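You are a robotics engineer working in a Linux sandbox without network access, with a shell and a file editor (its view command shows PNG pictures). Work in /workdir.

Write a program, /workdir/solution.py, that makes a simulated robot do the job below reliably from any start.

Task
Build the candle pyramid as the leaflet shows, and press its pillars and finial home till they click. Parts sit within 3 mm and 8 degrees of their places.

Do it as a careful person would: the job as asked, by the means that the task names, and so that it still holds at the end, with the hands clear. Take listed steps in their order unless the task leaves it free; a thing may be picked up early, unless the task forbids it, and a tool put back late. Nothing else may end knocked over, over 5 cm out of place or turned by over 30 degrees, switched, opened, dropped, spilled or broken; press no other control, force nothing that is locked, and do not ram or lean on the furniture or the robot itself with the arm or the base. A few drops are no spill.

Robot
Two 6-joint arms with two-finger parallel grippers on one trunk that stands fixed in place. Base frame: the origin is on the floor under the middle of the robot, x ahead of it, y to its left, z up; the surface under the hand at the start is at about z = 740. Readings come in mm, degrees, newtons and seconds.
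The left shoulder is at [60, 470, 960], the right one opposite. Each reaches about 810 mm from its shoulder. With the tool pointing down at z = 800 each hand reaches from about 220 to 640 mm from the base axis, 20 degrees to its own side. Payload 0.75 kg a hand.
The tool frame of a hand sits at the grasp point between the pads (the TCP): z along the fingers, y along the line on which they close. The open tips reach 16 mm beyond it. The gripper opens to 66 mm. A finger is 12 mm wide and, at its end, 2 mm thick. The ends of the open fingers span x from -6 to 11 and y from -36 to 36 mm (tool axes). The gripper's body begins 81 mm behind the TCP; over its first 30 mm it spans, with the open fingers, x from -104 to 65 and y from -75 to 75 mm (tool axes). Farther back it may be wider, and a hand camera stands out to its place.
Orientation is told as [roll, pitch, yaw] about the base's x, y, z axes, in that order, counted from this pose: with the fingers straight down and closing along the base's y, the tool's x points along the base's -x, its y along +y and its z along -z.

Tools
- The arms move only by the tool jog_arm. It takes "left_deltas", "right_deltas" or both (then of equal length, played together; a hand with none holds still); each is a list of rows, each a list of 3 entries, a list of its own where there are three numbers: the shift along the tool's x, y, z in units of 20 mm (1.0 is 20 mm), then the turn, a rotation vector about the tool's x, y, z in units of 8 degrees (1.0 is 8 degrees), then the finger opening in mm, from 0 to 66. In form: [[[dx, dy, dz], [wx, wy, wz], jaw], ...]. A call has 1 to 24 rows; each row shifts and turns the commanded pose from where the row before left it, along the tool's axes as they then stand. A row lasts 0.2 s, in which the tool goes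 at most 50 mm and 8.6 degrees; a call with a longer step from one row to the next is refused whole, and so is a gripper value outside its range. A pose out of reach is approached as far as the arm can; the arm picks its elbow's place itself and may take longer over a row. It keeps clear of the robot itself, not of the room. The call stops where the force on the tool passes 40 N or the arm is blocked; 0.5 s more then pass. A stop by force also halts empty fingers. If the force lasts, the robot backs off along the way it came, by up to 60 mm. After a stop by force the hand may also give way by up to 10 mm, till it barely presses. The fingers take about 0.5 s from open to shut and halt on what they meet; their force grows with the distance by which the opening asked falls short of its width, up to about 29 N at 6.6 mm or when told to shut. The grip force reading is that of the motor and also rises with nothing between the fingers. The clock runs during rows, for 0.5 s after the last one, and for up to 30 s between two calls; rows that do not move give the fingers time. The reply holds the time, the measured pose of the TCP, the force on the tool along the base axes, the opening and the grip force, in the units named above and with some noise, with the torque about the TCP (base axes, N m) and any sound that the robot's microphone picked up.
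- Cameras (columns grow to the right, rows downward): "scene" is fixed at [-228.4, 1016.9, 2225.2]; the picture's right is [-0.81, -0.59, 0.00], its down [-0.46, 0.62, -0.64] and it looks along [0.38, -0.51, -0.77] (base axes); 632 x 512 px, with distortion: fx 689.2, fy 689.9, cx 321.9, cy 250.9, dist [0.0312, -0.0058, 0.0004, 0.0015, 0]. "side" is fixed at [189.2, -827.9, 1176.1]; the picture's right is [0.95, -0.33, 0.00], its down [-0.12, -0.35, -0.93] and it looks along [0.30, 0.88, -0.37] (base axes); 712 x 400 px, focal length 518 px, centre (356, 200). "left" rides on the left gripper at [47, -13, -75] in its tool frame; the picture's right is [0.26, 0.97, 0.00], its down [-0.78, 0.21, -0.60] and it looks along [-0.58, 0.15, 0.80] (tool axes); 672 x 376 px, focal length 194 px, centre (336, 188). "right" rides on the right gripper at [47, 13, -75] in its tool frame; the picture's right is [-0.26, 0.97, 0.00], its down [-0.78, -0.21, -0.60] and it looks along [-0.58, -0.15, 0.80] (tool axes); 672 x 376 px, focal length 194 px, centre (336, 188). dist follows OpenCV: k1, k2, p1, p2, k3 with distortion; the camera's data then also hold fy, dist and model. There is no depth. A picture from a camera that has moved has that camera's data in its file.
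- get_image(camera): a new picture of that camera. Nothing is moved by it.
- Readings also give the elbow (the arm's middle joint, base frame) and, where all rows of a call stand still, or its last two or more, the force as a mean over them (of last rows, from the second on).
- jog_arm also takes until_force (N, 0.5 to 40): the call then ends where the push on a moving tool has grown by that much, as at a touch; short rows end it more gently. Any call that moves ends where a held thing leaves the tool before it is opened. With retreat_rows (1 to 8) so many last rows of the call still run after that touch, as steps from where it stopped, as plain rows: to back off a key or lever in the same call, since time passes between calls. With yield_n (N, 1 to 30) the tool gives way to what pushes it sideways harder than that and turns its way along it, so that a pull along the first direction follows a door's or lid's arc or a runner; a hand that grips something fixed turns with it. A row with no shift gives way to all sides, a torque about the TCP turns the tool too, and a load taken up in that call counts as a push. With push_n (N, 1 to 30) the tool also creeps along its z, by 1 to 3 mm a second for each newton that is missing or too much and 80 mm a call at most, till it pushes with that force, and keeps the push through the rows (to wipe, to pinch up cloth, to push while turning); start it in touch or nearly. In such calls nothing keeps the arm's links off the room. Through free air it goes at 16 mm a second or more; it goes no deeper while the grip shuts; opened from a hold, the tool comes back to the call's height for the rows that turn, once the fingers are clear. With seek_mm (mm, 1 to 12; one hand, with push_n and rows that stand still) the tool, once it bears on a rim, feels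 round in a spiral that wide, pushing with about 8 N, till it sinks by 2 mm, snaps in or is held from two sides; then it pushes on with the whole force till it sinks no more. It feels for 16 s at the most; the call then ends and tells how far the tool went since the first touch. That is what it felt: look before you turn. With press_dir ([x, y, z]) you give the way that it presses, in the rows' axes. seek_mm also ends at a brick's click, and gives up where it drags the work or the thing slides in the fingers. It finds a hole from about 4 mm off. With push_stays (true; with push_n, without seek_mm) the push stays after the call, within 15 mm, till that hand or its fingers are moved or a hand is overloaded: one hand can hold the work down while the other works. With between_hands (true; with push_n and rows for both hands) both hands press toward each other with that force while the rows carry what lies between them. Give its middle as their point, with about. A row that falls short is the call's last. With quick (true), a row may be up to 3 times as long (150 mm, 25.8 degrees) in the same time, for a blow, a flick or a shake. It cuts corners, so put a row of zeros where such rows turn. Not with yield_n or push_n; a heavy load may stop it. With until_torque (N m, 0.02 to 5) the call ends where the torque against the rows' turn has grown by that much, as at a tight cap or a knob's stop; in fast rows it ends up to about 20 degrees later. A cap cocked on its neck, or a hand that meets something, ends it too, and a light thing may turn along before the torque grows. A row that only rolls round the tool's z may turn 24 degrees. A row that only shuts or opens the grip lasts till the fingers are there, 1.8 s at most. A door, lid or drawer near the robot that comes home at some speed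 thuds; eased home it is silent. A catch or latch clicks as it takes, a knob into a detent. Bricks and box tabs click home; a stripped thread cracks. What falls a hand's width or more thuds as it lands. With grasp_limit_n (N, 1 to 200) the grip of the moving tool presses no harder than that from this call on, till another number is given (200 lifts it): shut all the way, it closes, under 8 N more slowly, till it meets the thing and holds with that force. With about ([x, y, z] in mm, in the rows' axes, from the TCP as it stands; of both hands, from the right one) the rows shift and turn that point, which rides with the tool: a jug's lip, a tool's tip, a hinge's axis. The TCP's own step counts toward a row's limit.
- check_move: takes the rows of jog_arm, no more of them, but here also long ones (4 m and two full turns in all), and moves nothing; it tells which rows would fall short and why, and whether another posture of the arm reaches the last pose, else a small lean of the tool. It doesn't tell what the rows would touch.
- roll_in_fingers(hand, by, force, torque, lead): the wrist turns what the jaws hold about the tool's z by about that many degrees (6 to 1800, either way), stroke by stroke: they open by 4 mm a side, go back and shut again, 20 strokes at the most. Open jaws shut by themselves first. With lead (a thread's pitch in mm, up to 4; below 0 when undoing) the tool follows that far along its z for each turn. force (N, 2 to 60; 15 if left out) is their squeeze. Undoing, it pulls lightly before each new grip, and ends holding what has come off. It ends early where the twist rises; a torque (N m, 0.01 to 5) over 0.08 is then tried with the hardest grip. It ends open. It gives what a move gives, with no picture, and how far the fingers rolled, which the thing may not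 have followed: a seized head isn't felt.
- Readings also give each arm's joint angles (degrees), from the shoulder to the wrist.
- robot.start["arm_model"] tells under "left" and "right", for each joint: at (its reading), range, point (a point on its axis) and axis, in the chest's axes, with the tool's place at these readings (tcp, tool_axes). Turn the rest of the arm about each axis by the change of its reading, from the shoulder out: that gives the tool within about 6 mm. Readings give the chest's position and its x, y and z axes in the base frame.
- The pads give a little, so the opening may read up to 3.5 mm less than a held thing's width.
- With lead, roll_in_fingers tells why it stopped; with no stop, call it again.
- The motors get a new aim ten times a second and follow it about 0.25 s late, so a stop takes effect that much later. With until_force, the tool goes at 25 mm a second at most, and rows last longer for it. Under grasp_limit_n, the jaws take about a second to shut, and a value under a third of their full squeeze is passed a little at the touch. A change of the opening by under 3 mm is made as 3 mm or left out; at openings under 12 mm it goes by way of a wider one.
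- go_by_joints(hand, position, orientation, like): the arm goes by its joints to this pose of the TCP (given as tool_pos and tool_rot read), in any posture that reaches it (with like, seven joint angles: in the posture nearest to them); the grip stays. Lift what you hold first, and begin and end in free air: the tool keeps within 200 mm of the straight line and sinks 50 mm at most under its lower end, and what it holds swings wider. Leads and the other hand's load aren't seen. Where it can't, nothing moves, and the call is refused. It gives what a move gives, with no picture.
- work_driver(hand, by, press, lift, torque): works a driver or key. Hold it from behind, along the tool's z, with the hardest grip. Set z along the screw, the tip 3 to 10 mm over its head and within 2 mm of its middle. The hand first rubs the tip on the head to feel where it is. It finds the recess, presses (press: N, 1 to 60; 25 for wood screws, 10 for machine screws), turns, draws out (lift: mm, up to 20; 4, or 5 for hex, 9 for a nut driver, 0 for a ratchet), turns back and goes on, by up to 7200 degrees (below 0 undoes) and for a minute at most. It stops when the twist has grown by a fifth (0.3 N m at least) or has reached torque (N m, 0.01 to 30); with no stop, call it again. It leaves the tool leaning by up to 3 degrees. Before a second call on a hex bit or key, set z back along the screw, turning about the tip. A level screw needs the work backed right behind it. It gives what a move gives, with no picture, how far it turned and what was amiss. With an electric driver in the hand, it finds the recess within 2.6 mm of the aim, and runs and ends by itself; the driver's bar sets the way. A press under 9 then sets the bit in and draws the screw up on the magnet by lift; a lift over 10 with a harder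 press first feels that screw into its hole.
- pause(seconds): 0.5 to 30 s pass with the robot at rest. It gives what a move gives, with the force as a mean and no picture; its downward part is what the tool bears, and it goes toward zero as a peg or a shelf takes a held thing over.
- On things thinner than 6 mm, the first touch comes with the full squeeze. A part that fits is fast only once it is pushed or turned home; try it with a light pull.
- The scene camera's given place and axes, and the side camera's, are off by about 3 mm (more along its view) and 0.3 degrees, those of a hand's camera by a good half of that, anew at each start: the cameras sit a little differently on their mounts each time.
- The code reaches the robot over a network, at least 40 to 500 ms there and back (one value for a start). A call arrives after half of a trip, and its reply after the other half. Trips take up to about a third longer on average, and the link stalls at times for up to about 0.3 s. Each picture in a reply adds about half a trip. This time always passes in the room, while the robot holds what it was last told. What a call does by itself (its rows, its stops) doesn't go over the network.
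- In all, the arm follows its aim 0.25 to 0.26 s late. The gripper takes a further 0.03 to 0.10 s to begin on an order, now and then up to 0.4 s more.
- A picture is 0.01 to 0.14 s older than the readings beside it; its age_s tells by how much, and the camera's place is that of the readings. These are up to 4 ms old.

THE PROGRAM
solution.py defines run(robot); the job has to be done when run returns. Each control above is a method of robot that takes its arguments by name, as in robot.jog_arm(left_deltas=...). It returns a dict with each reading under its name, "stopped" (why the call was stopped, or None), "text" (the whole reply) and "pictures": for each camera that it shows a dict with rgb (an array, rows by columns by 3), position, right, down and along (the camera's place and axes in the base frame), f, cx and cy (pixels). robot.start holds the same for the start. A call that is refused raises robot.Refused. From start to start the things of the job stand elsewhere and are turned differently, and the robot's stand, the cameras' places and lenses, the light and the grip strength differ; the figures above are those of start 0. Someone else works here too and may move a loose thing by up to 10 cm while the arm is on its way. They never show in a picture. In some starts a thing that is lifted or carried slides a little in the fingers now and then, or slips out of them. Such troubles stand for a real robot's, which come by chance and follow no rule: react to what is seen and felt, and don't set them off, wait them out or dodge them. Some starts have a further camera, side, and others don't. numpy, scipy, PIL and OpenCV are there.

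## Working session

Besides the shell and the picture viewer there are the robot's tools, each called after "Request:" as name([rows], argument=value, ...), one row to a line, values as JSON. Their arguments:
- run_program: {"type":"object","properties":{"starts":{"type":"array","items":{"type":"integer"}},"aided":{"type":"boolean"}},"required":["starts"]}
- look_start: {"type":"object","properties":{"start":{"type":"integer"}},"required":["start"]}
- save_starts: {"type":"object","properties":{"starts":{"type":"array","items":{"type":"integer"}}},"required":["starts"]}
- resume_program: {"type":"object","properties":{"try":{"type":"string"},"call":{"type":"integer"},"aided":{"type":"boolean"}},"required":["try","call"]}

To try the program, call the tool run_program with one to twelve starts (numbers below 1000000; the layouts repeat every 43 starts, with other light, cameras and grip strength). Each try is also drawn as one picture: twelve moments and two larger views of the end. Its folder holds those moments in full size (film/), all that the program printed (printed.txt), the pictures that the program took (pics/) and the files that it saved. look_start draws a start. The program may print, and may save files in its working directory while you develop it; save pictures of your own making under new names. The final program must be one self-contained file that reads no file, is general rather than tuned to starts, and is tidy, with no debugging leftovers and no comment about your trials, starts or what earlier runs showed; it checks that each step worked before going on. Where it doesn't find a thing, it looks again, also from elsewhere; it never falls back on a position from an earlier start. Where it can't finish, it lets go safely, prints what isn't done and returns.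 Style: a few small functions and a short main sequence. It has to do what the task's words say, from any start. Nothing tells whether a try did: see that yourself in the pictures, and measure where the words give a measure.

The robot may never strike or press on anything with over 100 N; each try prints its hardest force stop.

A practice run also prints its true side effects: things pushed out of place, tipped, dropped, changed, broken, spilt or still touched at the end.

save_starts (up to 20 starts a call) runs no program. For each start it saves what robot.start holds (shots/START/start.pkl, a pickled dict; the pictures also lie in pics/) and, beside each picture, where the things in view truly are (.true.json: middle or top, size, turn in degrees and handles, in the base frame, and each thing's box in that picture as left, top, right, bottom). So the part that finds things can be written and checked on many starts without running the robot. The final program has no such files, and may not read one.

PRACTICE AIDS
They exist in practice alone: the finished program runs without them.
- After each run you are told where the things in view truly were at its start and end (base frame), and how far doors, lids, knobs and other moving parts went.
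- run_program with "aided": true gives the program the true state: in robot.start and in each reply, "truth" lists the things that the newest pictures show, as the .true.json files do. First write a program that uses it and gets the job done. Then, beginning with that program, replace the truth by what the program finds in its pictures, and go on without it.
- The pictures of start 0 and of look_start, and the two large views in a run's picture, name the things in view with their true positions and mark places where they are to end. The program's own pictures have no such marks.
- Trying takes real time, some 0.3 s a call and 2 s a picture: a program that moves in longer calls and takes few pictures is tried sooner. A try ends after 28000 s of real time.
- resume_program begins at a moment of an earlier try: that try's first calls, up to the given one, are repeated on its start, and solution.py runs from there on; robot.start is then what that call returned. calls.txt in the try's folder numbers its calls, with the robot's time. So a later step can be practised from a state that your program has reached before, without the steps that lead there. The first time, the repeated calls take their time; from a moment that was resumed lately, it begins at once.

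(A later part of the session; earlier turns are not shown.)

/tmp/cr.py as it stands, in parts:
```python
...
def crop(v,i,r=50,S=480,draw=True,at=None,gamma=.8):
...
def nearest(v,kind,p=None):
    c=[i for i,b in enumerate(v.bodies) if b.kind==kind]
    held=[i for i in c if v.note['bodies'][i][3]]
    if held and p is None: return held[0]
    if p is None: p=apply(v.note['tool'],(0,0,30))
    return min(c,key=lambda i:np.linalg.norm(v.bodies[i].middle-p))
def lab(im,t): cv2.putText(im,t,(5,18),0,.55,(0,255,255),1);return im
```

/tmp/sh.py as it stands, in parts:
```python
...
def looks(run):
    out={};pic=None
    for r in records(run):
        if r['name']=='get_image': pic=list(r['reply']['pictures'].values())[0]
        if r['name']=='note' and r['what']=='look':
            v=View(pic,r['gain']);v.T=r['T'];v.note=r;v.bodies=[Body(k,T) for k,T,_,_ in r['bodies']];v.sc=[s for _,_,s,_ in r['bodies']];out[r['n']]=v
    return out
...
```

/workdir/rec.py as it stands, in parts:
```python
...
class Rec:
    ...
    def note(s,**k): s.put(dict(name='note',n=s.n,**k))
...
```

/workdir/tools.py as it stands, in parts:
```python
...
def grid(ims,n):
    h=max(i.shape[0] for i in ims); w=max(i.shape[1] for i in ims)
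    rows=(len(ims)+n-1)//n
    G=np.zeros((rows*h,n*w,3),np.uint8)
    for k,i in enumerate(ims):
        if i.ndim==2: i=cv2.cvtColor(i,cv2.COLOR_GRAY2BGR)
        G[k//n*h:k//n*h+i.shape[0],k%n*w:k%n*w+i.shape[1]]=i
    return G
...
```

```bash
cat /tmp/sh.py /tmp/cr.py; W=190 /tmp/lg 017 22 64 100
```

```text
import sys;sys.path.insert(0,'/workdir')
from vt import *
from rec import records
import pickle,time,lib
@functools.cache
def looks(run):
    out={};pic=None
    for r in records(run):
        if r['name']=='get_image': pic=list(r['reply']['pictures'].values())[0]
        if r['name']=='note' and r['what']=='look':
            v=View(pic,r['gain']);v.T=r['T'];v.note=r;v.bodies=[Body(k,T) for k,T,_,_ in r['bodies']];v.sc=[s for _,_,s,_ in r['bodies']];out[r['n']]=v
    return out
def draw(v,k=2,box=None,gamma=.7,label=''):
    want=[i for i,s in enumerate(v.sc) if s is not None];E=Edges(v,v.bodies,want)
    tr=soft_match(*E.evidence(v),np.zeros(len(E.uv)),.8)[1]
    im=overlay(v,E,k,box,np.clip(tr*1.5,0,1),gamma);cv2.putText(im,label,(5,20),0,.7,(0,255,255),2);return im
def show(items,k=1.6,box=(40,376,100,572),n=2,name='a'):
    cv2.imwrite(f'/workdir/v/{name}.png',grid([draw(looks(run)[c],k,box,label=f'{run[-7:]} {c}') for run,c in items],n))
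if __name__=='__main__':
    run=sys.argv[1];show([(f'{run}_start{s}',c) for s,c in eval(sys.argv[2])],*eval(sys.argv[3]) if len(sys.argv)>3 else ())
import sys;sys.path.insert(0,'/tmp');sys.path.insert(0,'/workdir')
from sh import *
def crop(v,i,r=50,S=480,draw=True,at=None,gamma=.8):
    b=v.bodies[i];m=b.middle if at is None else apply(b.T,at)
    # virtual camera aimed at m
    d=unit(m-v.T[:3,3]);rr=unit(np.cross(d,UP));u=np.cross(rr,d)
    a,c=np.meshgrid(np.linspace(-r,r,S),np.linspace(r,-r,S))
    uv=v.project(m+a[...,None]*rr+c[...,None]*u).astype('f4')
    im=(255*(np.clip(v.rgb[...,::-1],0,255)/255)**gamma).astype('u1')
    o=cv2.remap(im,uv[...,0],uv[...,1],cv2.INTER_CUBIC)
    if draw:
        E=Edges(v,v.bodies,[i]);P=E.points-v.T[:3,3];P=P/(P@d)[:,None]*np.linalg.norm(m-v.T[:3,3])
        for x,y in zip(P@rr,P@u): cv2.circle(o,(int((x+r)/2/r*(S-1)*8),int((r-y)/2/r*(S-1)*8)),8,(255,255,0),-1,cv2.LINE_AA,3)
    return o
def nearest(v,kind,p=None):
    c=[i for i,b in enumerate(v.bodies) if b.kind==kind]
    held=[i for i in c if v.note['bodies'][i][3]]
    if held and p is None: return held[0]
    if p is None: p=apply(v.note['tool'],(0,0,30))
    return min(c,key=lambda i:np.linalg.norm(v.bodies[i].middle-p))
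def lab(im,t): cv2.putText(im,t,(5,18),0,.55,(0,255,255),1);return im
64 held (214, 0.46) [-0.96 2.07 1.28 -5.62 -0.26 -2.66] 1.1 None
64 onward 1.3 (array([-0.44, 0. , -0.9]), 25.0)
64 meeting 0.84 [451. -93. 947.] (array([-69., 46., 56., 61., 39., 5.]), array([0.76, -0.47, -0.44])) (array([25., 40., 65., 52., 87., -11.]), array([-0.41, 0.71, -0.57]))
66 moved? vane 215.0 0.37 -> 0.37 [0.14 -0.22 -5.48 -0.07 3.84 0.1]
66 held (211, 0.36) [-0.01 -0.11 -0.96 -0.25 1.36 -0.15] 1.1 None
68 doubted ('vane', 222, 0.09)
68 near vane (222, 0.08) [-15.01 24.95 -18.44 -0.36 0.08 -0.55]
68 moved? vane 215.0 0.09 -> 0.37 YES [-1.89 -2.01 -11.06 8.02 5.65 -0.66]
70 near vane (253, 0.36) [-9.45 12.36 -5.35 0.97 0.12 -0.17]
70 moved? vane 248.0 0.37 -> 0.34 [0.65 1.21 -0.34 1.95 -0.25 1.52]
72 close [0.51 0.59 -0.56 -0.04 -0.09 -0.19]
73 width 4.0 5
76 moved? vane 151.0 0.36 -> 0.4 [-0.64 -1.34 -1.29 6.66 1.69 -2.78]
76 given (188, 0.36)
77 moved? vane 254.0 0.29 -> 0.34 [-2.25 0.74 3.65 -3.43 -2.34 -0.87]
77 held (247, 0.29) [0.27 0.7 0.7 0.19 -1.25 1.07] 4.0 None
77 carry 5 [60. 53. 65. -12. 43. 23.]
80 moved? vane 259.0 0.36 -> 0.46 YES [-2.69 1.06 1.1 -5.02 -4.15 -0.38]
80 held (259, 0.45) [-1.29 -1.14 4.15 -5.36 -4.22 -0.63] 3.8 (111, 0.69)
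81 at [0. 0. 7.] [0.26 -1.42 -1.01 -0.11 0.31 -0.13] [-2.9 -6. 2.4]
82 held (258, 0.49) [-0.28 -0.03 0.83 -1.24 0.06 0.17] 3.8 (103, 0.65)
83 at [0. 0. 3.5] [0.5 -1.02 -0.08 -0.15 0.35 0.02] [-3.4 -5.4 1.]
84 held (261, 0.50) [-0.28 -0.03 0.6 -0.39 0.25 0.02] 3.8 (97, 0.60)
85 at [0. 0. -4.] [2.26 1.51 3.57 0.24 -0.48 0.19] [-0.3 0.6 11.4]
85 BLOCKED vane (0, 0) -0.4
86 at [0. 0. 7.] [-0.71 -0.27 -2.48 -0.09 0.17 0.22] [2.2 5.4 -3.2]
87 held (259, 0.47) [-0.58 -0.06 0.95 -0.49 -0.12 -0.] 3.8 (94, 0.63)
87 across 4.4 (-91, array([350., 162., 915.]))
89 ACROSS vane (50, 0.42) [-3.95 -0.95 1.45] [-1.23 2.19 -0.59]
90 at [0. 0. 3.5] [0.63 -1.07 -1.33 -0.23 -0.01 -0.06] [3.1 7.3 -2.7]
91 held (272, 0.48) [0.3 0.17 0.81 -0.37 -0.89 0.48] 3.8 (104, 0.63)
92 at [0. 0. 3.] [0.04 -0.54 -0.56 -0.25 0.15 0.11] [-2.1 -5.6 1.6]
93 at [0. 0. -4.] [0.27 0.87 3.99 0.3 -0.02 0.17] [-0.6 -1.1 6.]
93 BLOCKED vane (0, 0) -0.0
94 at [0.86 0.51 7.] [-0.98 -0.77 -1.29 -0.38 0.03 0.27] [0.6 1.8 -2.7]
95 held (270, 0.46) [-0.08 -0.02 0.33 -0.39 -0.27 0.07] 3.8 (103, 0.59)
96 at [0.86 0.51 3.5] [-0.03 -0.2 0.34 0.03 0.18 0.15] [-3.5 -6.7 2.]
97 held (274, 0.48) [-0.04 -0.02 0.17 -0.22 -0.12 0.04] 3.8 (102, 0.59)
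98 at [0.86 0.51 -4.] [0.96 1.63 3.97 0.43 -0.28 -0.09] [-4.1 -6.6 4.]
98 BLOCKED vane (1, 0) -0.0
99 at [-0.87 -0.5 7.] [-0.17 0.1 -0.27 -0.04 0.1 0.02] [4.3 7.2 -2.5]
100 held (187, 0.43) [0.01 -0.04 0.13 -0.06 -0.01 0.02] 3.8 (101, 0.60)
```

```bash
cd /tmp; export OMP_NUM_THREADS=1 OPENBLAS_NUM_THREADS=1; cat > v1.py <<'EOF'
from cr import *
def sheet(run,items,r=60,S=400,n=4,kind='vane',at=(20,0,5),name='a',both=True):
    ims=[]
    for s,c in items:
        v=looks(f'{run}_start{s}')[c];i=nearest(v,kind)
        for d in ((False,True) if both else (True,)): ims.append(lab(crop(v,i,r,S,d,at),f'{s} {c} {v.note["side"]} {v.sc[i] and round(v.sc[i][1],2)}'))
    cv2.imwrite(f'/workdir/v/{name}.png',grid(ims,n))
if __name__=='__main__':
    sheet(sys.argv[1],eval(sys.argv[2]),**eval('dict(%s)'%(sys.argv[3] if len(sys.argv)>3 else '')))
EOF
python3 v1.py 017 "[(22,c) for c in (66,70,76,77,84,89)]" "r=70"
```

```text
(no output)
```

View /workdir/v/a.png

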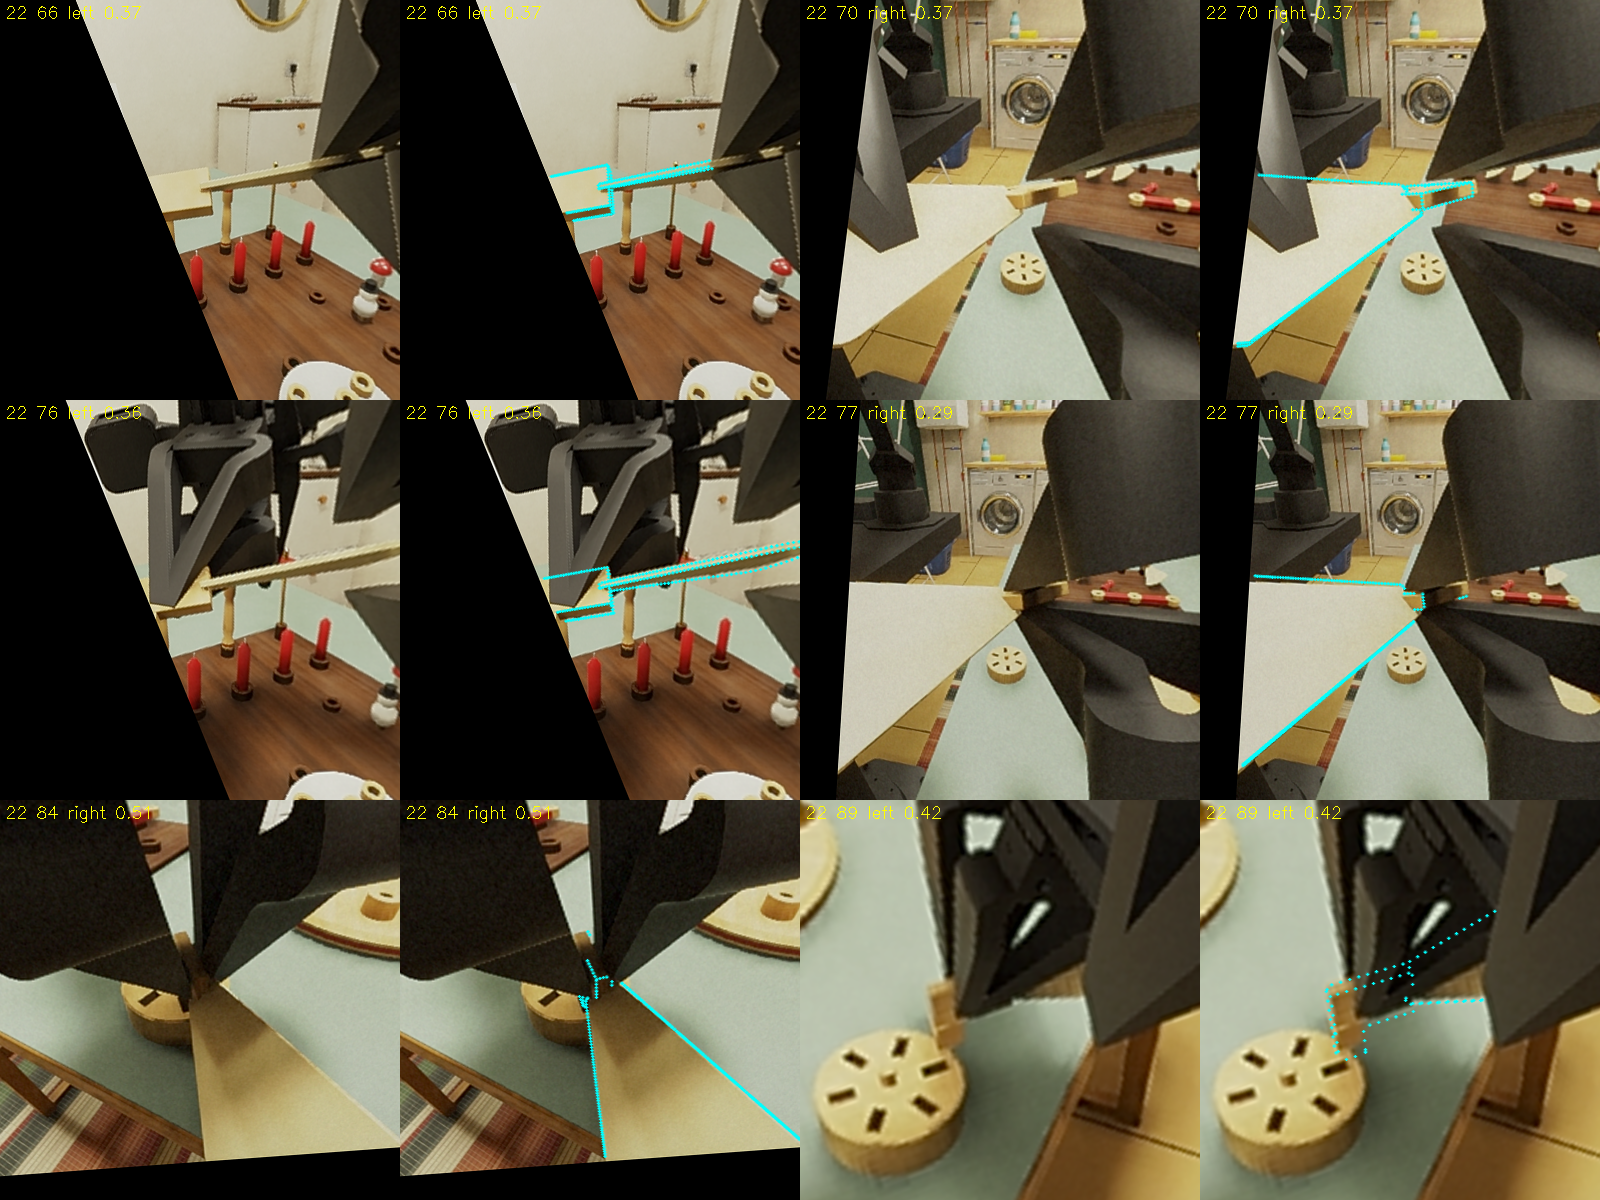

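```bash
cd /tmp; export OMP_NUM_THREADS=1 OPENBLAS_NUM_THREADS=1; W=150 /tmp/lg 017 278 239 300; W=150 /tmp/lg 017 272 225 293
```

```text
239 left (181, 0.54) True
239 SITS vane [-0.22 0.19 -0.99 1.53]
239 STEP vane 2
239 PLAN vane left 2.23 [10. -0. 12.] [-0.44 0. -0.9] [-20. 33. 104. 37. 56. -129.]
241 near vane (208, 0.63) [1.52 17.68 -29.85 0.03 -0.17 0.04]
243 near vane (230, 0.57) [0.68 8.27 -13.08 -0.05 -0.11 0.01]
244 close [-0.68 -0. -0.07 0.19 -0.1 -0.]
245 width 4.2 5
247 held (212, 0.42) [0.21 1.35 0.45 1.75 -1.05 1.45] 4.2 None
247 carry 0 [-62. 30. 74. 27. 64. -66.]
249 moved? vane 216.0 0.32 -> 0.41 YES [-2.38 -0.7 0.98 3.38 -1.69 -0.1]
249 held (216, 0.41) [-1.9 0.46 2.1 3.7 -1.64 -0.34] 4.2 (136, 0.69)
250 at [0. 0. 7.] [-0.23 0.34 1.26 -0.17 -0.14 -0.06] [-2.1 5.4 -1.]
251 moved? vane 218.0 0.33 -> 0.33 [-0.33 0.03 0.66 0.5 0.55 -0.29]
251 held (216, 0.32) [-0.92 0.29 2.12 0.08 -0.99 0.46] 4.2 (99, 0.69)
252 at [0. 0. 3.5] [0.5 0.61 1.74 -0.16 -0.06 0.25] [-2.5 5.6 -1.2]
253 moved? vane 214.0 0.32 -> 0.32 [-0.63 0.1 0.97 -0.01 -0.58 0.25]
253 held (214, 0.32) [-0.29 0.06 0.5 0.07 -0.09 0.04] 4.2 (97, 0.72)
254 at [0. 0. 3.] [0.85 0.33 1.79 -0.14 -0.21 0.07] [-1.8 4.4 0.5]
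255 at [0. 0. 2.6] [-0.25 0.38 -0.16 0.15 -0.03 0.1] [-0.2 1.4 1.4]
256 at [0. 0. -4.] [0.11 -0.75 2.44 -0.07 -0.43 -0.21] [-1.4 -1.4 8.1]
257 at [0. 0. -8.5] [-0.08 -2.2 6.72 -0.35 -0.7 -0.21] [-2.6 -1.4 13.1]
257 BLOCKED vane (0, 0) -1.8
258 at [0. 0. 7.] [-1.1 0.18 1.02 0.04 -0.14 -0.16] [0.8 -0.6 -2.3]
259 moved? vane 216.0 0.33 -> 0.32 [-0.68 0.04 0.75 0.26 0.09 -0.11]
259 held (216, 0.32) [-0.1 0. 0.12 0.06 0.09 -0.07] 4.2 (100, 0.74)
259 across 3.8 (98, array([428., -47., 1043.]))
261 doubted ('vane', 105, 0.1)
261 moved? vane 116.0 0.1 -> 0.15 [-5.03 1.08 1.4 -3.44 -9.2 -0.53]
261 moved? vane 116.0 0.1 -> 0.15 [-5.03 1.08 1.4 -3.44 -9.2 -0.53]
261 moved? vane 92.0 0.1 -> 0.26 [-4.97 1.02 1.82 -3.26 2.45 1.56]
261 moved? vane 117.0 0.1 -> 0.15 [-5.28 -0.04 -2.5 1.43 -26.49 -1.52]
261 moved? vane 41.0 0.1 -> 0.21 [6.62 0.68 -1.53 -1.63 41.75 -1.04]
261 moved? vane 111.0 0.1 -> 0.15 [-9.88 -0.39 -3.33 1.4 -46.38 0.03]
261 moved? vane 98.0 0.1 -> 0.23 [-7.41 -5.27 -2.12 18.46 -7.99 0.75]
261 moved? vane 90.0 0.1 -> 0.26 [4.1 3.11 -2.72 -11.79 6.31 2.]
261 moved? vane 123.0 0.1 -> 0.18 [-3.84 0.31 8.52 -1.8 -4.36 -0.08]
261 moved? vane 92.0 0.1 -> 0.24 [0.92 0.15 11.28 -0.98 12.45 -1.45]
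261 moved? vane 126.0 0.1 -> 0.14 [-5.59 0.09 6.61 -1.4 -26. -0.96]
261 moved? vane 41.0 0.1 -> 0.17 [10.05 -0.05 -0.62 -1.1 39.76 0.13]
261 moved? vane 113.0 0.1 -> 0.11 [-9.29 -0.35 -2.88 0.57 -47.76 -1.87]
261 moved? vane 97.0 0.1 -> 0.22 [-6.45 -5. 0.93 16.44 -5.94 2.42]
261 moved? vane 132.0 0.1 -> 0.13 [-2.36 6.47 12.59 -22.04 -10.29 -3.26]
261 moved? vane 126.0 0.1 -> 0.15 [-5.54 -0.29 8.25 -0.82 -14.75 -2.08]
261 moved? vane 83.0 0.1 -> 0.23 [1.37 0.48 12.25 -2.4 13.26 -0.1]
261 moved? vane 128.0 0.1 -> 0.14 [-5.77 -0. 13.89 -1.45 -21.6 -0.63]
261 moved? vane 41.0 0.1 -> 0.27 [3.48 1.08 15.08 -3.68 26.5 1.23]
261 moved? vane 130.0 0.1 -> 0.13 [-8.86 -3.23 6. 5.69 -48.17 -0.58]
261 moved? vane 95.0 0.1 -> 0.19 [-3.42 -5.54 8.71 17.38 -0.83 3.23]
261 moved? vane 129.0 0.1 -> 0.15 [-1.9 6.71 12.72 -23.22 -13.02 -1.59]
261 ACROSS vane (105, 0.09) [-0.02 0.04 0.07] [-0.01 0. 0.01]
262 at [0. 0. 3.5] [0.68 0.64 1.11 0.11 0.05 0.04] [-2.6 4.9 -1.2]
263 moved? vane 213.0 0.33 -> 0.32 [-0.56 0.15 1.4 0.43 0.89 -0.36]
263 held (214, 0.32) [-0.33 0.08 0.57 0.09 -0.19 -0.02] 4.2 (99, 0.72)
264 at [0. 0. 3.] [1.68 -0.76 1.5 -0.31 -0.32 0.14] [-1.2 2.8 0.8]
265 at [0. 0. 2.6] [-0.43 0.77 -0.67 0.03 0.09 0.11] [2.3 -3.4 -0.7]
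266 at [0. 0. 2.6] [0.41 1.11 0.71 0.32 0. 0.31] [-2.5 5.5 -0.8]
267 at [0. 0. 2.6] [-0.46 0.22 -0.97 0.11 0.17 -0.14] [3.8 -7.4 0.2]
268 at [0. 0. -4.] [0.67 -0.85 2.11 -0.16 -0.14 -0.31] [-0.9 -1.4 4.4]
269 at [0. 0. -8.5] [0.54 -2.61 5.99 -0.33 -0.55 -0.56] [0.1 -2.1 9.5]
269 BLOCKED vane (0, 0) -2.5
270 at [0.97 0.22 7.] [0.85 0.63 -1.92 0.01 0.06 -0.1] [1.1 -2.5 -2.5]
271 moved? vane 211.0 0.32 -> 0.31 [-1.65 -0.06 1.77 0.72 0.14 -0.12]
271 held (217, 0.31) [-0.23 0.05 0.38 0.01 0.05 -0.03] 4.2 (106, 0.73)
272 at [0.97 0.22 3.5] [-0.11 1.47 0.71 -0.03 0.1 -0.15] [-2.6 5.7 -1.3]
273 moved? vane 210.0 0.32 -> 0.34 [-2.11 0.11 1.83 0.23 0.18 -0.23]
273 held (213, 0.32) [-0.32 0.03 0.39 0.03 0.08 -0.05] 4.2 (104, 0.75)
274 at [0.97 0.22 3.] [1.09 1.18 0.43 0.22 0.2 0.22] [-2.3 5.9 -0.9]
275 at [0.97 0.22 2.6] [0.09 1.16 -0.41 0.07 -0.12 0.09] [3.3 -7.2 1.3]
276 at [0.97 0.22 2.6] [-0.04 0.12 -0.21 -0.03 -0.02 0.14] [-3.9 6.1 -1.5]
277 at [0.97 0.22 -4.] [0.82 -0.32 1.63 -0.1 -0.23 0.16] [-0.8 0.2 3.]
278 at [0.97 0.22 -8.5] [0.22 -3.24 5.32 -0.62 -0.48 -0.06] [-0.9 -1.5 10.2]
278 BLOCKED vane (1, 0) -3.2
279 at [-0.96 -0.29 7.] [-1.1 -0.55 -0. -0.13 0.17 0.16] [0.4 -1.1 -2.2]
280 moved? vane 205.0 0.32 -> 0.33 [-1.94 0.2 1.86 -0.41 -0.77 0.32]
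280 held (214, 0.32) [-0.23 0.04 0.37 -0.01 0.06 -0.02] 4.2 (98, 0.73)
281 at [-0.96 -0.29 3.5] [-0.07 -0.53 -0.14 -0.11 0.08 -0.1] [-2.3 5.2 -1.4]
282 moved? vane 210.0 0.33 -> 0.33 [-0.46 0.21 1.18 -0.26 -0.22 0.18]
282 held (214, 0.32) [-0.11 0.06 0.35 -0.1 -0.16 0.06] 4.2 (96, 0.72)
283 at [-0.96 -0.29 3.] [-0.34 -0.35 -0.1 0.04 -0.05 -0.03] [-1.6 2.6 0.4]
284 at [-0.96 -0.29 -4.] [0.05 -0.67 0.93 -0.12 -0.17 0.16] [-3.3 3.6 3.6]
285 at [-0.96 -0.29 -8.5] [-0.01 -3.6 4.71 -0.53 -0.46 -0.23] [0.2 -3.7 11.3]
285 BLOCKED vane (-1, 0) -3.8
286 at [-0.37 0.93 7.] [-0.61 -0.25 -0.46 0.12 -0.04 -0.01] [1.2 -2.9 -2.9]
287 moved? vane 221.0 0.32 -> 0.33 [3.02 0.08 -1.67 0.44 2.51 -0.94]
287 held (214, 0.32) [-0.21 0.01 0.23 -0.02 0.06 -0.04] 4.2 (99, 0.77)
287 across 4.5 (97, array([477., -34., 1041.]))
289 doubted ('vane', 140, 0.1)
289 moved? vane 128.0 0.1 -> 0.17 [-0.61 0.1 1.62 -0.1 3.46 0.35]
289 moved? vane 128.0 0.1 -> 0.17 [-0.61 0.1 1.62 -0.1 3.46 0.35]
289 moved? vane 60.0 0.1 -> 0.19 [5.44 0.25 0.1 -0.19 24.42 -0.54]
289 moved? vane 153.0 0.1 -> 0.12 [-5.3 -0.93 -4.91 3.31 -39.32 -0.17]
289 moved? vane 56.0 0.1 -> 0.13 [16.19 0.21 5.43 -0.54 38.35 -0.45]
289 moved? vane 145.0 0.1 -> 0.11 [-9.36 -0.18 -4.71 -1.95 -39.8 1.94]
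289 moved? vane 120.0 0.1 -> 0.18 [-5.93 -6.62 -2.89 20. -4.84 0.17]
289 moved? vane 115.0 0.1 -> 0.17 [5.63 5.45 -3.94 -17.73 8.92 5.25]
289 moved? vane 175.0 0.1 -> 0.09 [2.69 -0.26 10.18 -0.1 1.15 -2.34]
289 moved? vane 145.0 0.1 -> 0.12 [9.88 -0.13 11.2 -0.97 15.23 0.28]
289 moved? vane 169.0 0.1 -> 0.11 [-0.72 -1.16 5.88 0.72 -28.18 0.17]
289 moved? vane 57.0 0.1 -> 0.19 [12.02 -1.05 12.37 0.78 32.67 -0.37]
289 moved? vane 151.0 0.1 -> 0.11 [-6.36 -1.59 -3.11 2.34 -38.87 1.1]
289 moved? vane 134.0 0.1 -> 0.13 [0.08 -7.56 2.95 20.43 -0.63 0.89]
289 moved? vane 187.0 0.1 -> 0.08 [11.12 5.21 10.57 -18.37 -0.59 -1.97]
289 moved? vane 155.0 0.1 -> 0.06 [7.67 -2.21 28.71 1.63 2.65 -0.49]
289 moved? vane 169.0 0.1 -> 0.08 [21.38 -1.61 20.23 0.56 26.29 -1.21]
289 moved? vane 152.0 0.1 -> 0.07 [2.65 -1.61 26.61 0.75 -13.09 0.25]
289 moved? vane 59.0 0.1 -> 0.17 [14.31 -0.99 14.05 -0.73 30.05 1.]
289 moved? vane 165.0 0.1 -> 0.1 [-2.53 -0.69 7.29 -1.89 -33.43 3.2]
289 moved? vane 179.0 0.1 -> 0.07 [18.91 -9.25 18.37 22.03 16.23 -2.37]
289 moved? vane 165.0 0.1 -> 0.07 [6.41 5.39 27.45 -19.53 -2.9 -1.24]
289 ACROSS vane (140, 0.10) [-0.27 -0.09 0.08] [-0. 0. 0.23]
290 at [-0.37 0.93 3.5] [0.55 0.19 -0.47 -0.01 -0.22 -0.05] [-4. 5.8 -1.3]
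291 moved? vane 215.0 0.31 -> 0.3 [1.01 0.21 0.14 -0.07 0.89 -0.23]
291 held (211, 0.30) [-0.16 0.06 0.43 -0.22 -0.24 0.09] 4.2 (100, 0.73)
292 at [-0.37 0.93 3.] [-0.37 -0.26 0.07 -0.01 0.13 0.06] [-0.2 1.4 -1.9]
293 at [-0.37 0.93 -4.] [0.62 -0.21 2.13 -0.11 -0.2 0.05] [1.8 -4.9 0.9]
294 at [-0.37 0.93 -8.5] [-0.25 -2.92 4.47 -0.63 -0.33 -0.06] [0.1 -2.9 9.]
294 BLOCKED vane (0, 1) -4.0
295 at [0.42 -0.91 7.] [-0.1 -0.9 -0.15 -0.07 -0.01 -0.23] [-2.6 6.4 -1.1]
296 moved? vane 214.0 0.31 -> 0.33 [0.96 -0.07 -0.26 1.25 2.55 -1.22]
296 held (212, 0.31) [-0.18 -0.07 -0.2 0.2 0.53 -0.26] 4.2 (93, 0.76)
297 at [0.42 -0.91 3.5] [-0.01 -0.88 -0.09 -0.09 0.07 0.11] [-3. 6.3 -0.5]
298 moved? vane 212.0 0.32 -> 0.32 [0.62 -0.02 0.06 0.59 1.28 -0.53]
298 held (210, 0.31) [-0.24 -0.03 0.07 0.1 0.26 -0.13] 4.2 (91, 0.73)
299 at [0.42 -0.91 3.] [0.4 -0.67 1.91 0.08 0.08 -0.13] [-0.2 0.8 -1.9]
300 at [0.42 -0.91 2.6] [0.8 -0.25 -0.17 0.02 -0.03 -0.13] [4.5 -9.6 0.6]
225 left (307, 0.75) True
225 SITS hub [0.29 -0.58 1.14 0.74]
225 STEP vane 1
225 PLAN vane left 2.08 [10. -0. 12.] [-0.44 0. -0.9] [-12. 38. 93. 35. 57. -115.]
228 near vane (200, 0.64) [-2.48 15.87 -37.82 0.94 -0.41 0.59]
230 near vane (233, 0.57) [1.07 9.27 -13.21 0.68 -0.74 -0.15]
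232 close [-2.12 -0.06 0.52 -0.05 -0.26 -0.27]
233 width 5.0 5
235 doubted ('vane', 342, 0.01) ('vane', 292, 0.01) ('vane', 170, 0.12) ('vane', 146, 0.02) ('vane', 125, 0.01) ('left board', 456, 0.05)
235 held (217, 0.42) [1.04 1.8 2.21 2.14 -4.44 2.03] 4.3 None
235 moved? left board 1366.0 0.03 -> 0.06 [11.25 16.5 0.01 0. 0. -1.27]
236 TROUBLE vane 1 its stand came along
240 STEP vane 1
240 PLAN vane left 2.06 [10. -0. 12.] [-0.44 0. -0.9] [-12. 38. 94. 37. 56. -114.]
242 doubted ('vane', 263, 0.11) ('vane', 286, 0.09) ('vane', 208, 0.03)
242 near vane (208, 0.02) [1.18 16.4 -30.94 0.16 -0.33 -0.08]
242 moved? left board 1760.0 0.24 -> 0.54 YES [-4.99 1.49 0.01 0.01 0. -1.87]
244 doubted ('vane', 310, 0.21)
244 near vane (230, 0.47) [4.15 7.05 -10.96 0.17 -0.62 0.3]
245 close [0.46 -0.51 0.39 0.18 -0.11 0.14]
246 width 4.0 5
248 held (213, 0.42) [-0.15 -0.04 -0.97 2.25 0.27 -1.2] 4.0 None
248 carry 3 [-55. 19. 92. 20. 50. -37.]
250 moved? vane 212.0 0.29 -> 0.31 [-3.78 -0.22 -0.77 1.11 -6.46 1.48]
250 held (216, 0.28) [0.2 0.01 -0.48 0.14 -0.02 -0.08] 4.0 (168, 0.71)
250 TROUBLE vane 1 its place has moved
251 STEP vane 1
251 carry 2 [-40. 21. 90. -20. 53. 57.]
253 moved? vane 214.0 0.41 -> 0.36 [-2.44 -0.27 -1.63 1.23 -5.15 1.04]
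253 held (219, 0.40) [0.13 -0.01 -0.42 0.39 0.09 -0.23] 4.0 (151, 0.75)
254 at [0. 0. 7.] [0.34 0.28 -0.35 0.13 0.05 -0.13] [-0.1 -0.2 1.3]
255 held (218, 0.43) [0.12 0.02 -0.26 0.22 -0.04 -0.12] 4.0 (134, 0.71)
256 at [0. 0. 3.5] [1.72 0.97 0.34 -0.06 -0.15 0.17] [-0.2 0.2 1.7]
257 held (220, 0.42) [0.18 -0.01 -0.29 0.11 -0.05 -0.09] 4.0 (133, 0.73)
258 at [0. 0. 3.] [1.53 0.44 -0.1 0.05 -0.17 0.13] [2.2 -0.7 1.3]
259 at [0. 0. 2.6] [-0.85 -0.97 -0.82 -0.16 -0.01 -0.24] [3.4 -3.1 -1.1]
260 at [0. 0. 2.6] [1.55 1.62 0.02 0.15 -0.17 0.23] [-0.8 0.4 -2.2]
261 at [0. 0. 2.6] [-0.67 -0.6 -0.47 0.24 -0.08 -0.21] [-2.7 1.4 0.8]
262 at [0. 0. -4.] [1.3 -0.19 1.11 -0.14 -0.37 0.16] [0.3 0.3 1.7]
263 at [0. 0. -8.5] [3.89 -0.09 4.91 -0.53 -0.66 0.31] [0.9 1.1 8.5]
263 BLOCKED vane (0, 0) -3.6
264 at [0. 0. 7.] [0.05 0.28 -1.06 0.12 -0.08 -0.02] [0.2 -0.4 -2.5]
265 held (219, 0.44) [0.14 0.01 -0.24 0.06 -0.05 -0.04] 4.0 (139, 0.72)
265 across 3.9 (104, array([326., 27., 1009.]))
267 doubted ('vane', 65, 0.23)
267 moved? vane 64.0 0.23 -> 0.29 [-0.67 -0.2 0.25 0.71 -0.06 1.97]
267 moved? vane 64.0 0.23 -> 0.29 [-0.67 -0.2 0.25 0.71 -0.06 1.97]
267 moved? vane 65.0 0.23 -> 0.3 [-0.47 -0.05 0.48 0.21 0.33 2.05]
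267 moved? vane 75.0 0.23 -> 0.2 [-0.71 -0.23 3.19 0.68 -8.24 0.73]
267 moved? vane 41.0 0.23 -> 0.11 [7.67 -0.11 4.3 0.53 43.64 0.01]
267 moved? vane 89.0 0.23 -> 0.15 [0.14 -0.23 -6.19 1.06 -37.36 -1.43]
267 moved? vane 48.0 0.23 -> 0.29 [-5.53 -3.57 -5.6 15.59 -5.02 2.96]
267 moved? vane 60.0 0.23 -> 0.33 [0.41 4.57 -1.06 -21.02 2.92 1.93]
267 moved? vane 64.0 0.23 -> 0.29 [-0.5 -0.29 0.41 0.03 0.48 1.94]
267 moved? vane 69.0 0.23 -> 0.2 [1.95 -0.76 4.47 1.11 5.85 2.02]
267 moved? vane 93.0 0.23 -> 0.14 [-1.72 -0.17 5.5 -0.74 -20.34 2.02]
267 moved? vane 70.0 0.23 -> 0.15 [6.27 -0.33 9.15 0.01 14.51 -0.46]
267 moved? vane 111.0 0.23 -> 0.11 [-2.11 -0.51 14.56 0.18 -37.66 0.01]
267 moved? vane 80.0 0.23 -> 0.16 [0.39 -4.52 5.88 19.41 -8.5 1.43]
267 moved? vane 76.0 0.23 -> 0.15 [3.76 4.57 7.98 -21.49 -1.74 -1.91]
267 moved? vane 86.0 0.23 -> 0.1 [8.98 -0.46 19.44 -0.55 0.43 0.16]
267 moved? vane 73.0 0.23 -> 0.15 [7.36 -0.69 10.32 0.35 14.89 1.31]
267 moved? vane 103.0 0.23 -> 0.11 [0.75 -0.51 22.2 -0.04 -18.49 2.47]
267 moved? vane 33.0 0.23 -> 0.13 [10.14 -0.37 17.95 -0.74 36.95 0.12]
267 moved? vane 79.0 0.23 -> 0.17 [-1.24 -1. 32.46 1.17 -33.75 1.65]
267 moved? vane 74.0 0.23 -> 0.13 [12.12 -5.69 30.05 20.94 7.49 -0.55]
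267 moved? vane 105.0 0.23 -> 0.14 [3.14 3.14 19.26 -18.58 -8.82 -0.51]
267 ACROSS vane (65, 0.23) [-0.16 0.1 0.01] [-0.01 -0. 0.05]
268 at [0. 0. 3.5] [1.37 1.68 0.57 0.03 0.12 0.18] [-2.5 1.6 -0.5]
269 moved? vane 229.0 0.34 -> 0.35 [0.94 -0.09 -1.83 0.94 0.47 -0.81]
269 held (226, 0.33) [-0.03 0.34 -0.15 2.09 -0.57 -0.68] 4.0 (121, 0.68)
270 at [0. 0. 3.] [0.55 -1.15 0.21 -0.01 0. -0.09] [3.8 -4.1 0.2]
271 at [0. 0. 2.6] [0.19 -0.43 -0.5 0.08 -0.1 -0.04] [3.6 -3.1 -0.5]
272 at [0. 0. -4.] [-0.26 0.71 0.84 -0.13 -0.27 -0.02] [0. -0.7 0.9]
273 at [0. 0. -8.5] [0.74 0.21 0.34 -0.13 -0.36 0.15] [-0.2 0.3 2.]
274 at [0. 0. -17.5] [1.93 -1.24 7.39 -0.77 -0.66 0.15] [-1.4 3.3 12.9]
274 BLOCKED vane (0, 0) -10.1
275 at [0.2 -0.98 7.] [-0.68 -0.74 0.77 -0.24 -0.05 0.04] [0.3 -0.1 -2.5]
276 moved? vane 227.0 0.33 -> 0.35 [-0.56 -0.05 -0.63 0.84 -1.08 -0.07]
276 held (225, 0.32) [-0.1 0.26 0.25 0.13 -0.37 0.3] 4.0 (136, 0.68)
277 at [0.2 -0.98 3.5] [0.03 -0.54 0.68 -0.11 -0.13 0.36] [-3.5 2.5 -0.3]
278 moved? vane 225.0 0.35 -> 0.35 [-2.81 0.05 2.23 0.21 -2.56 1.05]
278 held (228, 0.35) [0.01 0.03 -0.01 0.29 -0.1 -0.15] 4.0 (128, 0.66)
279 at [0.2 -0.98 -4.] [0.03 -0.85 1.4 -0.21 0.14 -0.05] [0.5 0. 5.7]
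280 at [0.2 -0.98 -8.5] [2.16 -1.19 5.56 -0.48 -0.38 0.1] [0. 0.3 10.3]
280 BLOCKED vane (1, 0) -2.9
281 at [-0.19 0.98 7.] [0.57 1. 1.1 -0.05 0.04 0.14] [0. -1. -2.1]
282 moved? vane 221.0 0.35 -> 0.35 [-2.54 0.09 2.11 -0.36 -2.4 1.12]
282 held (227, 0.35) [0.03 -0.04 -0.13 0.21 0.04 -0.2] 4.0 (132, 0.70)
283 at [-0.19 0.98 3.5] [1.88 1.15 0.85 -0.31 0.06 0.09] [-3.9 2.9 0.1]
284 moved? vane 234.0 0.35 -> 0.36 [3.52 0.17 -3.36 -1.29 0.24 0.02]
284 held (226, 0.34) [0.01 -0.05 -0.17 0.17 0.18 -0.19] 4.0 (120, 0.68)
285 at [-0.19 0.98 3.] [1.2 -1.06 0.34 0.05 -0.05 0.09] [3.8 -3.4 -0.1]
286 at [-0.19 0.98 2.6] [0.77 -0.66 0.24 0.07 0.04 0.05] [2.9 -4. 0.1]
287 at [-0.19 0.98 2.6] [-0.17 0.19 -0.33 -0.07 -0.12 -0.05] [4.3 -3.6 -0.7]
288 at [-0.19 0.98 -4.] [-0.23 0.72 -0.17 0.05 -0.07 -0.07] [0.3 -1.3 0.8]
289 at [-0.19 0.98 -8.5] [-0.67 0.94 0. 0.15 -0.09 0.05] [0.7 0.4 1.5]
290 at [-0.19 0.98 -17.5] [0.17 0.65 5.58 -0.24 -0.38 -0.15] [-1.6 2.8 8.1]
293 left (197, 0.68) True
293 SITS vane [-0.13 0.12 -0.76 1.48]
293 STEP vane 2
293 Traceback (most recent call last):
```

```bash
cd /tmp; export OMP_NUM_THREADS=1 OPENBLAS_NUM_THREADS=1; python3 sh.py 017 "[(278,243),(278,247),(278,253),(278,261),(272,257),(272,267)]" "(1.15,(0,376,0,672),2)"
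```

```text
(no output)
```

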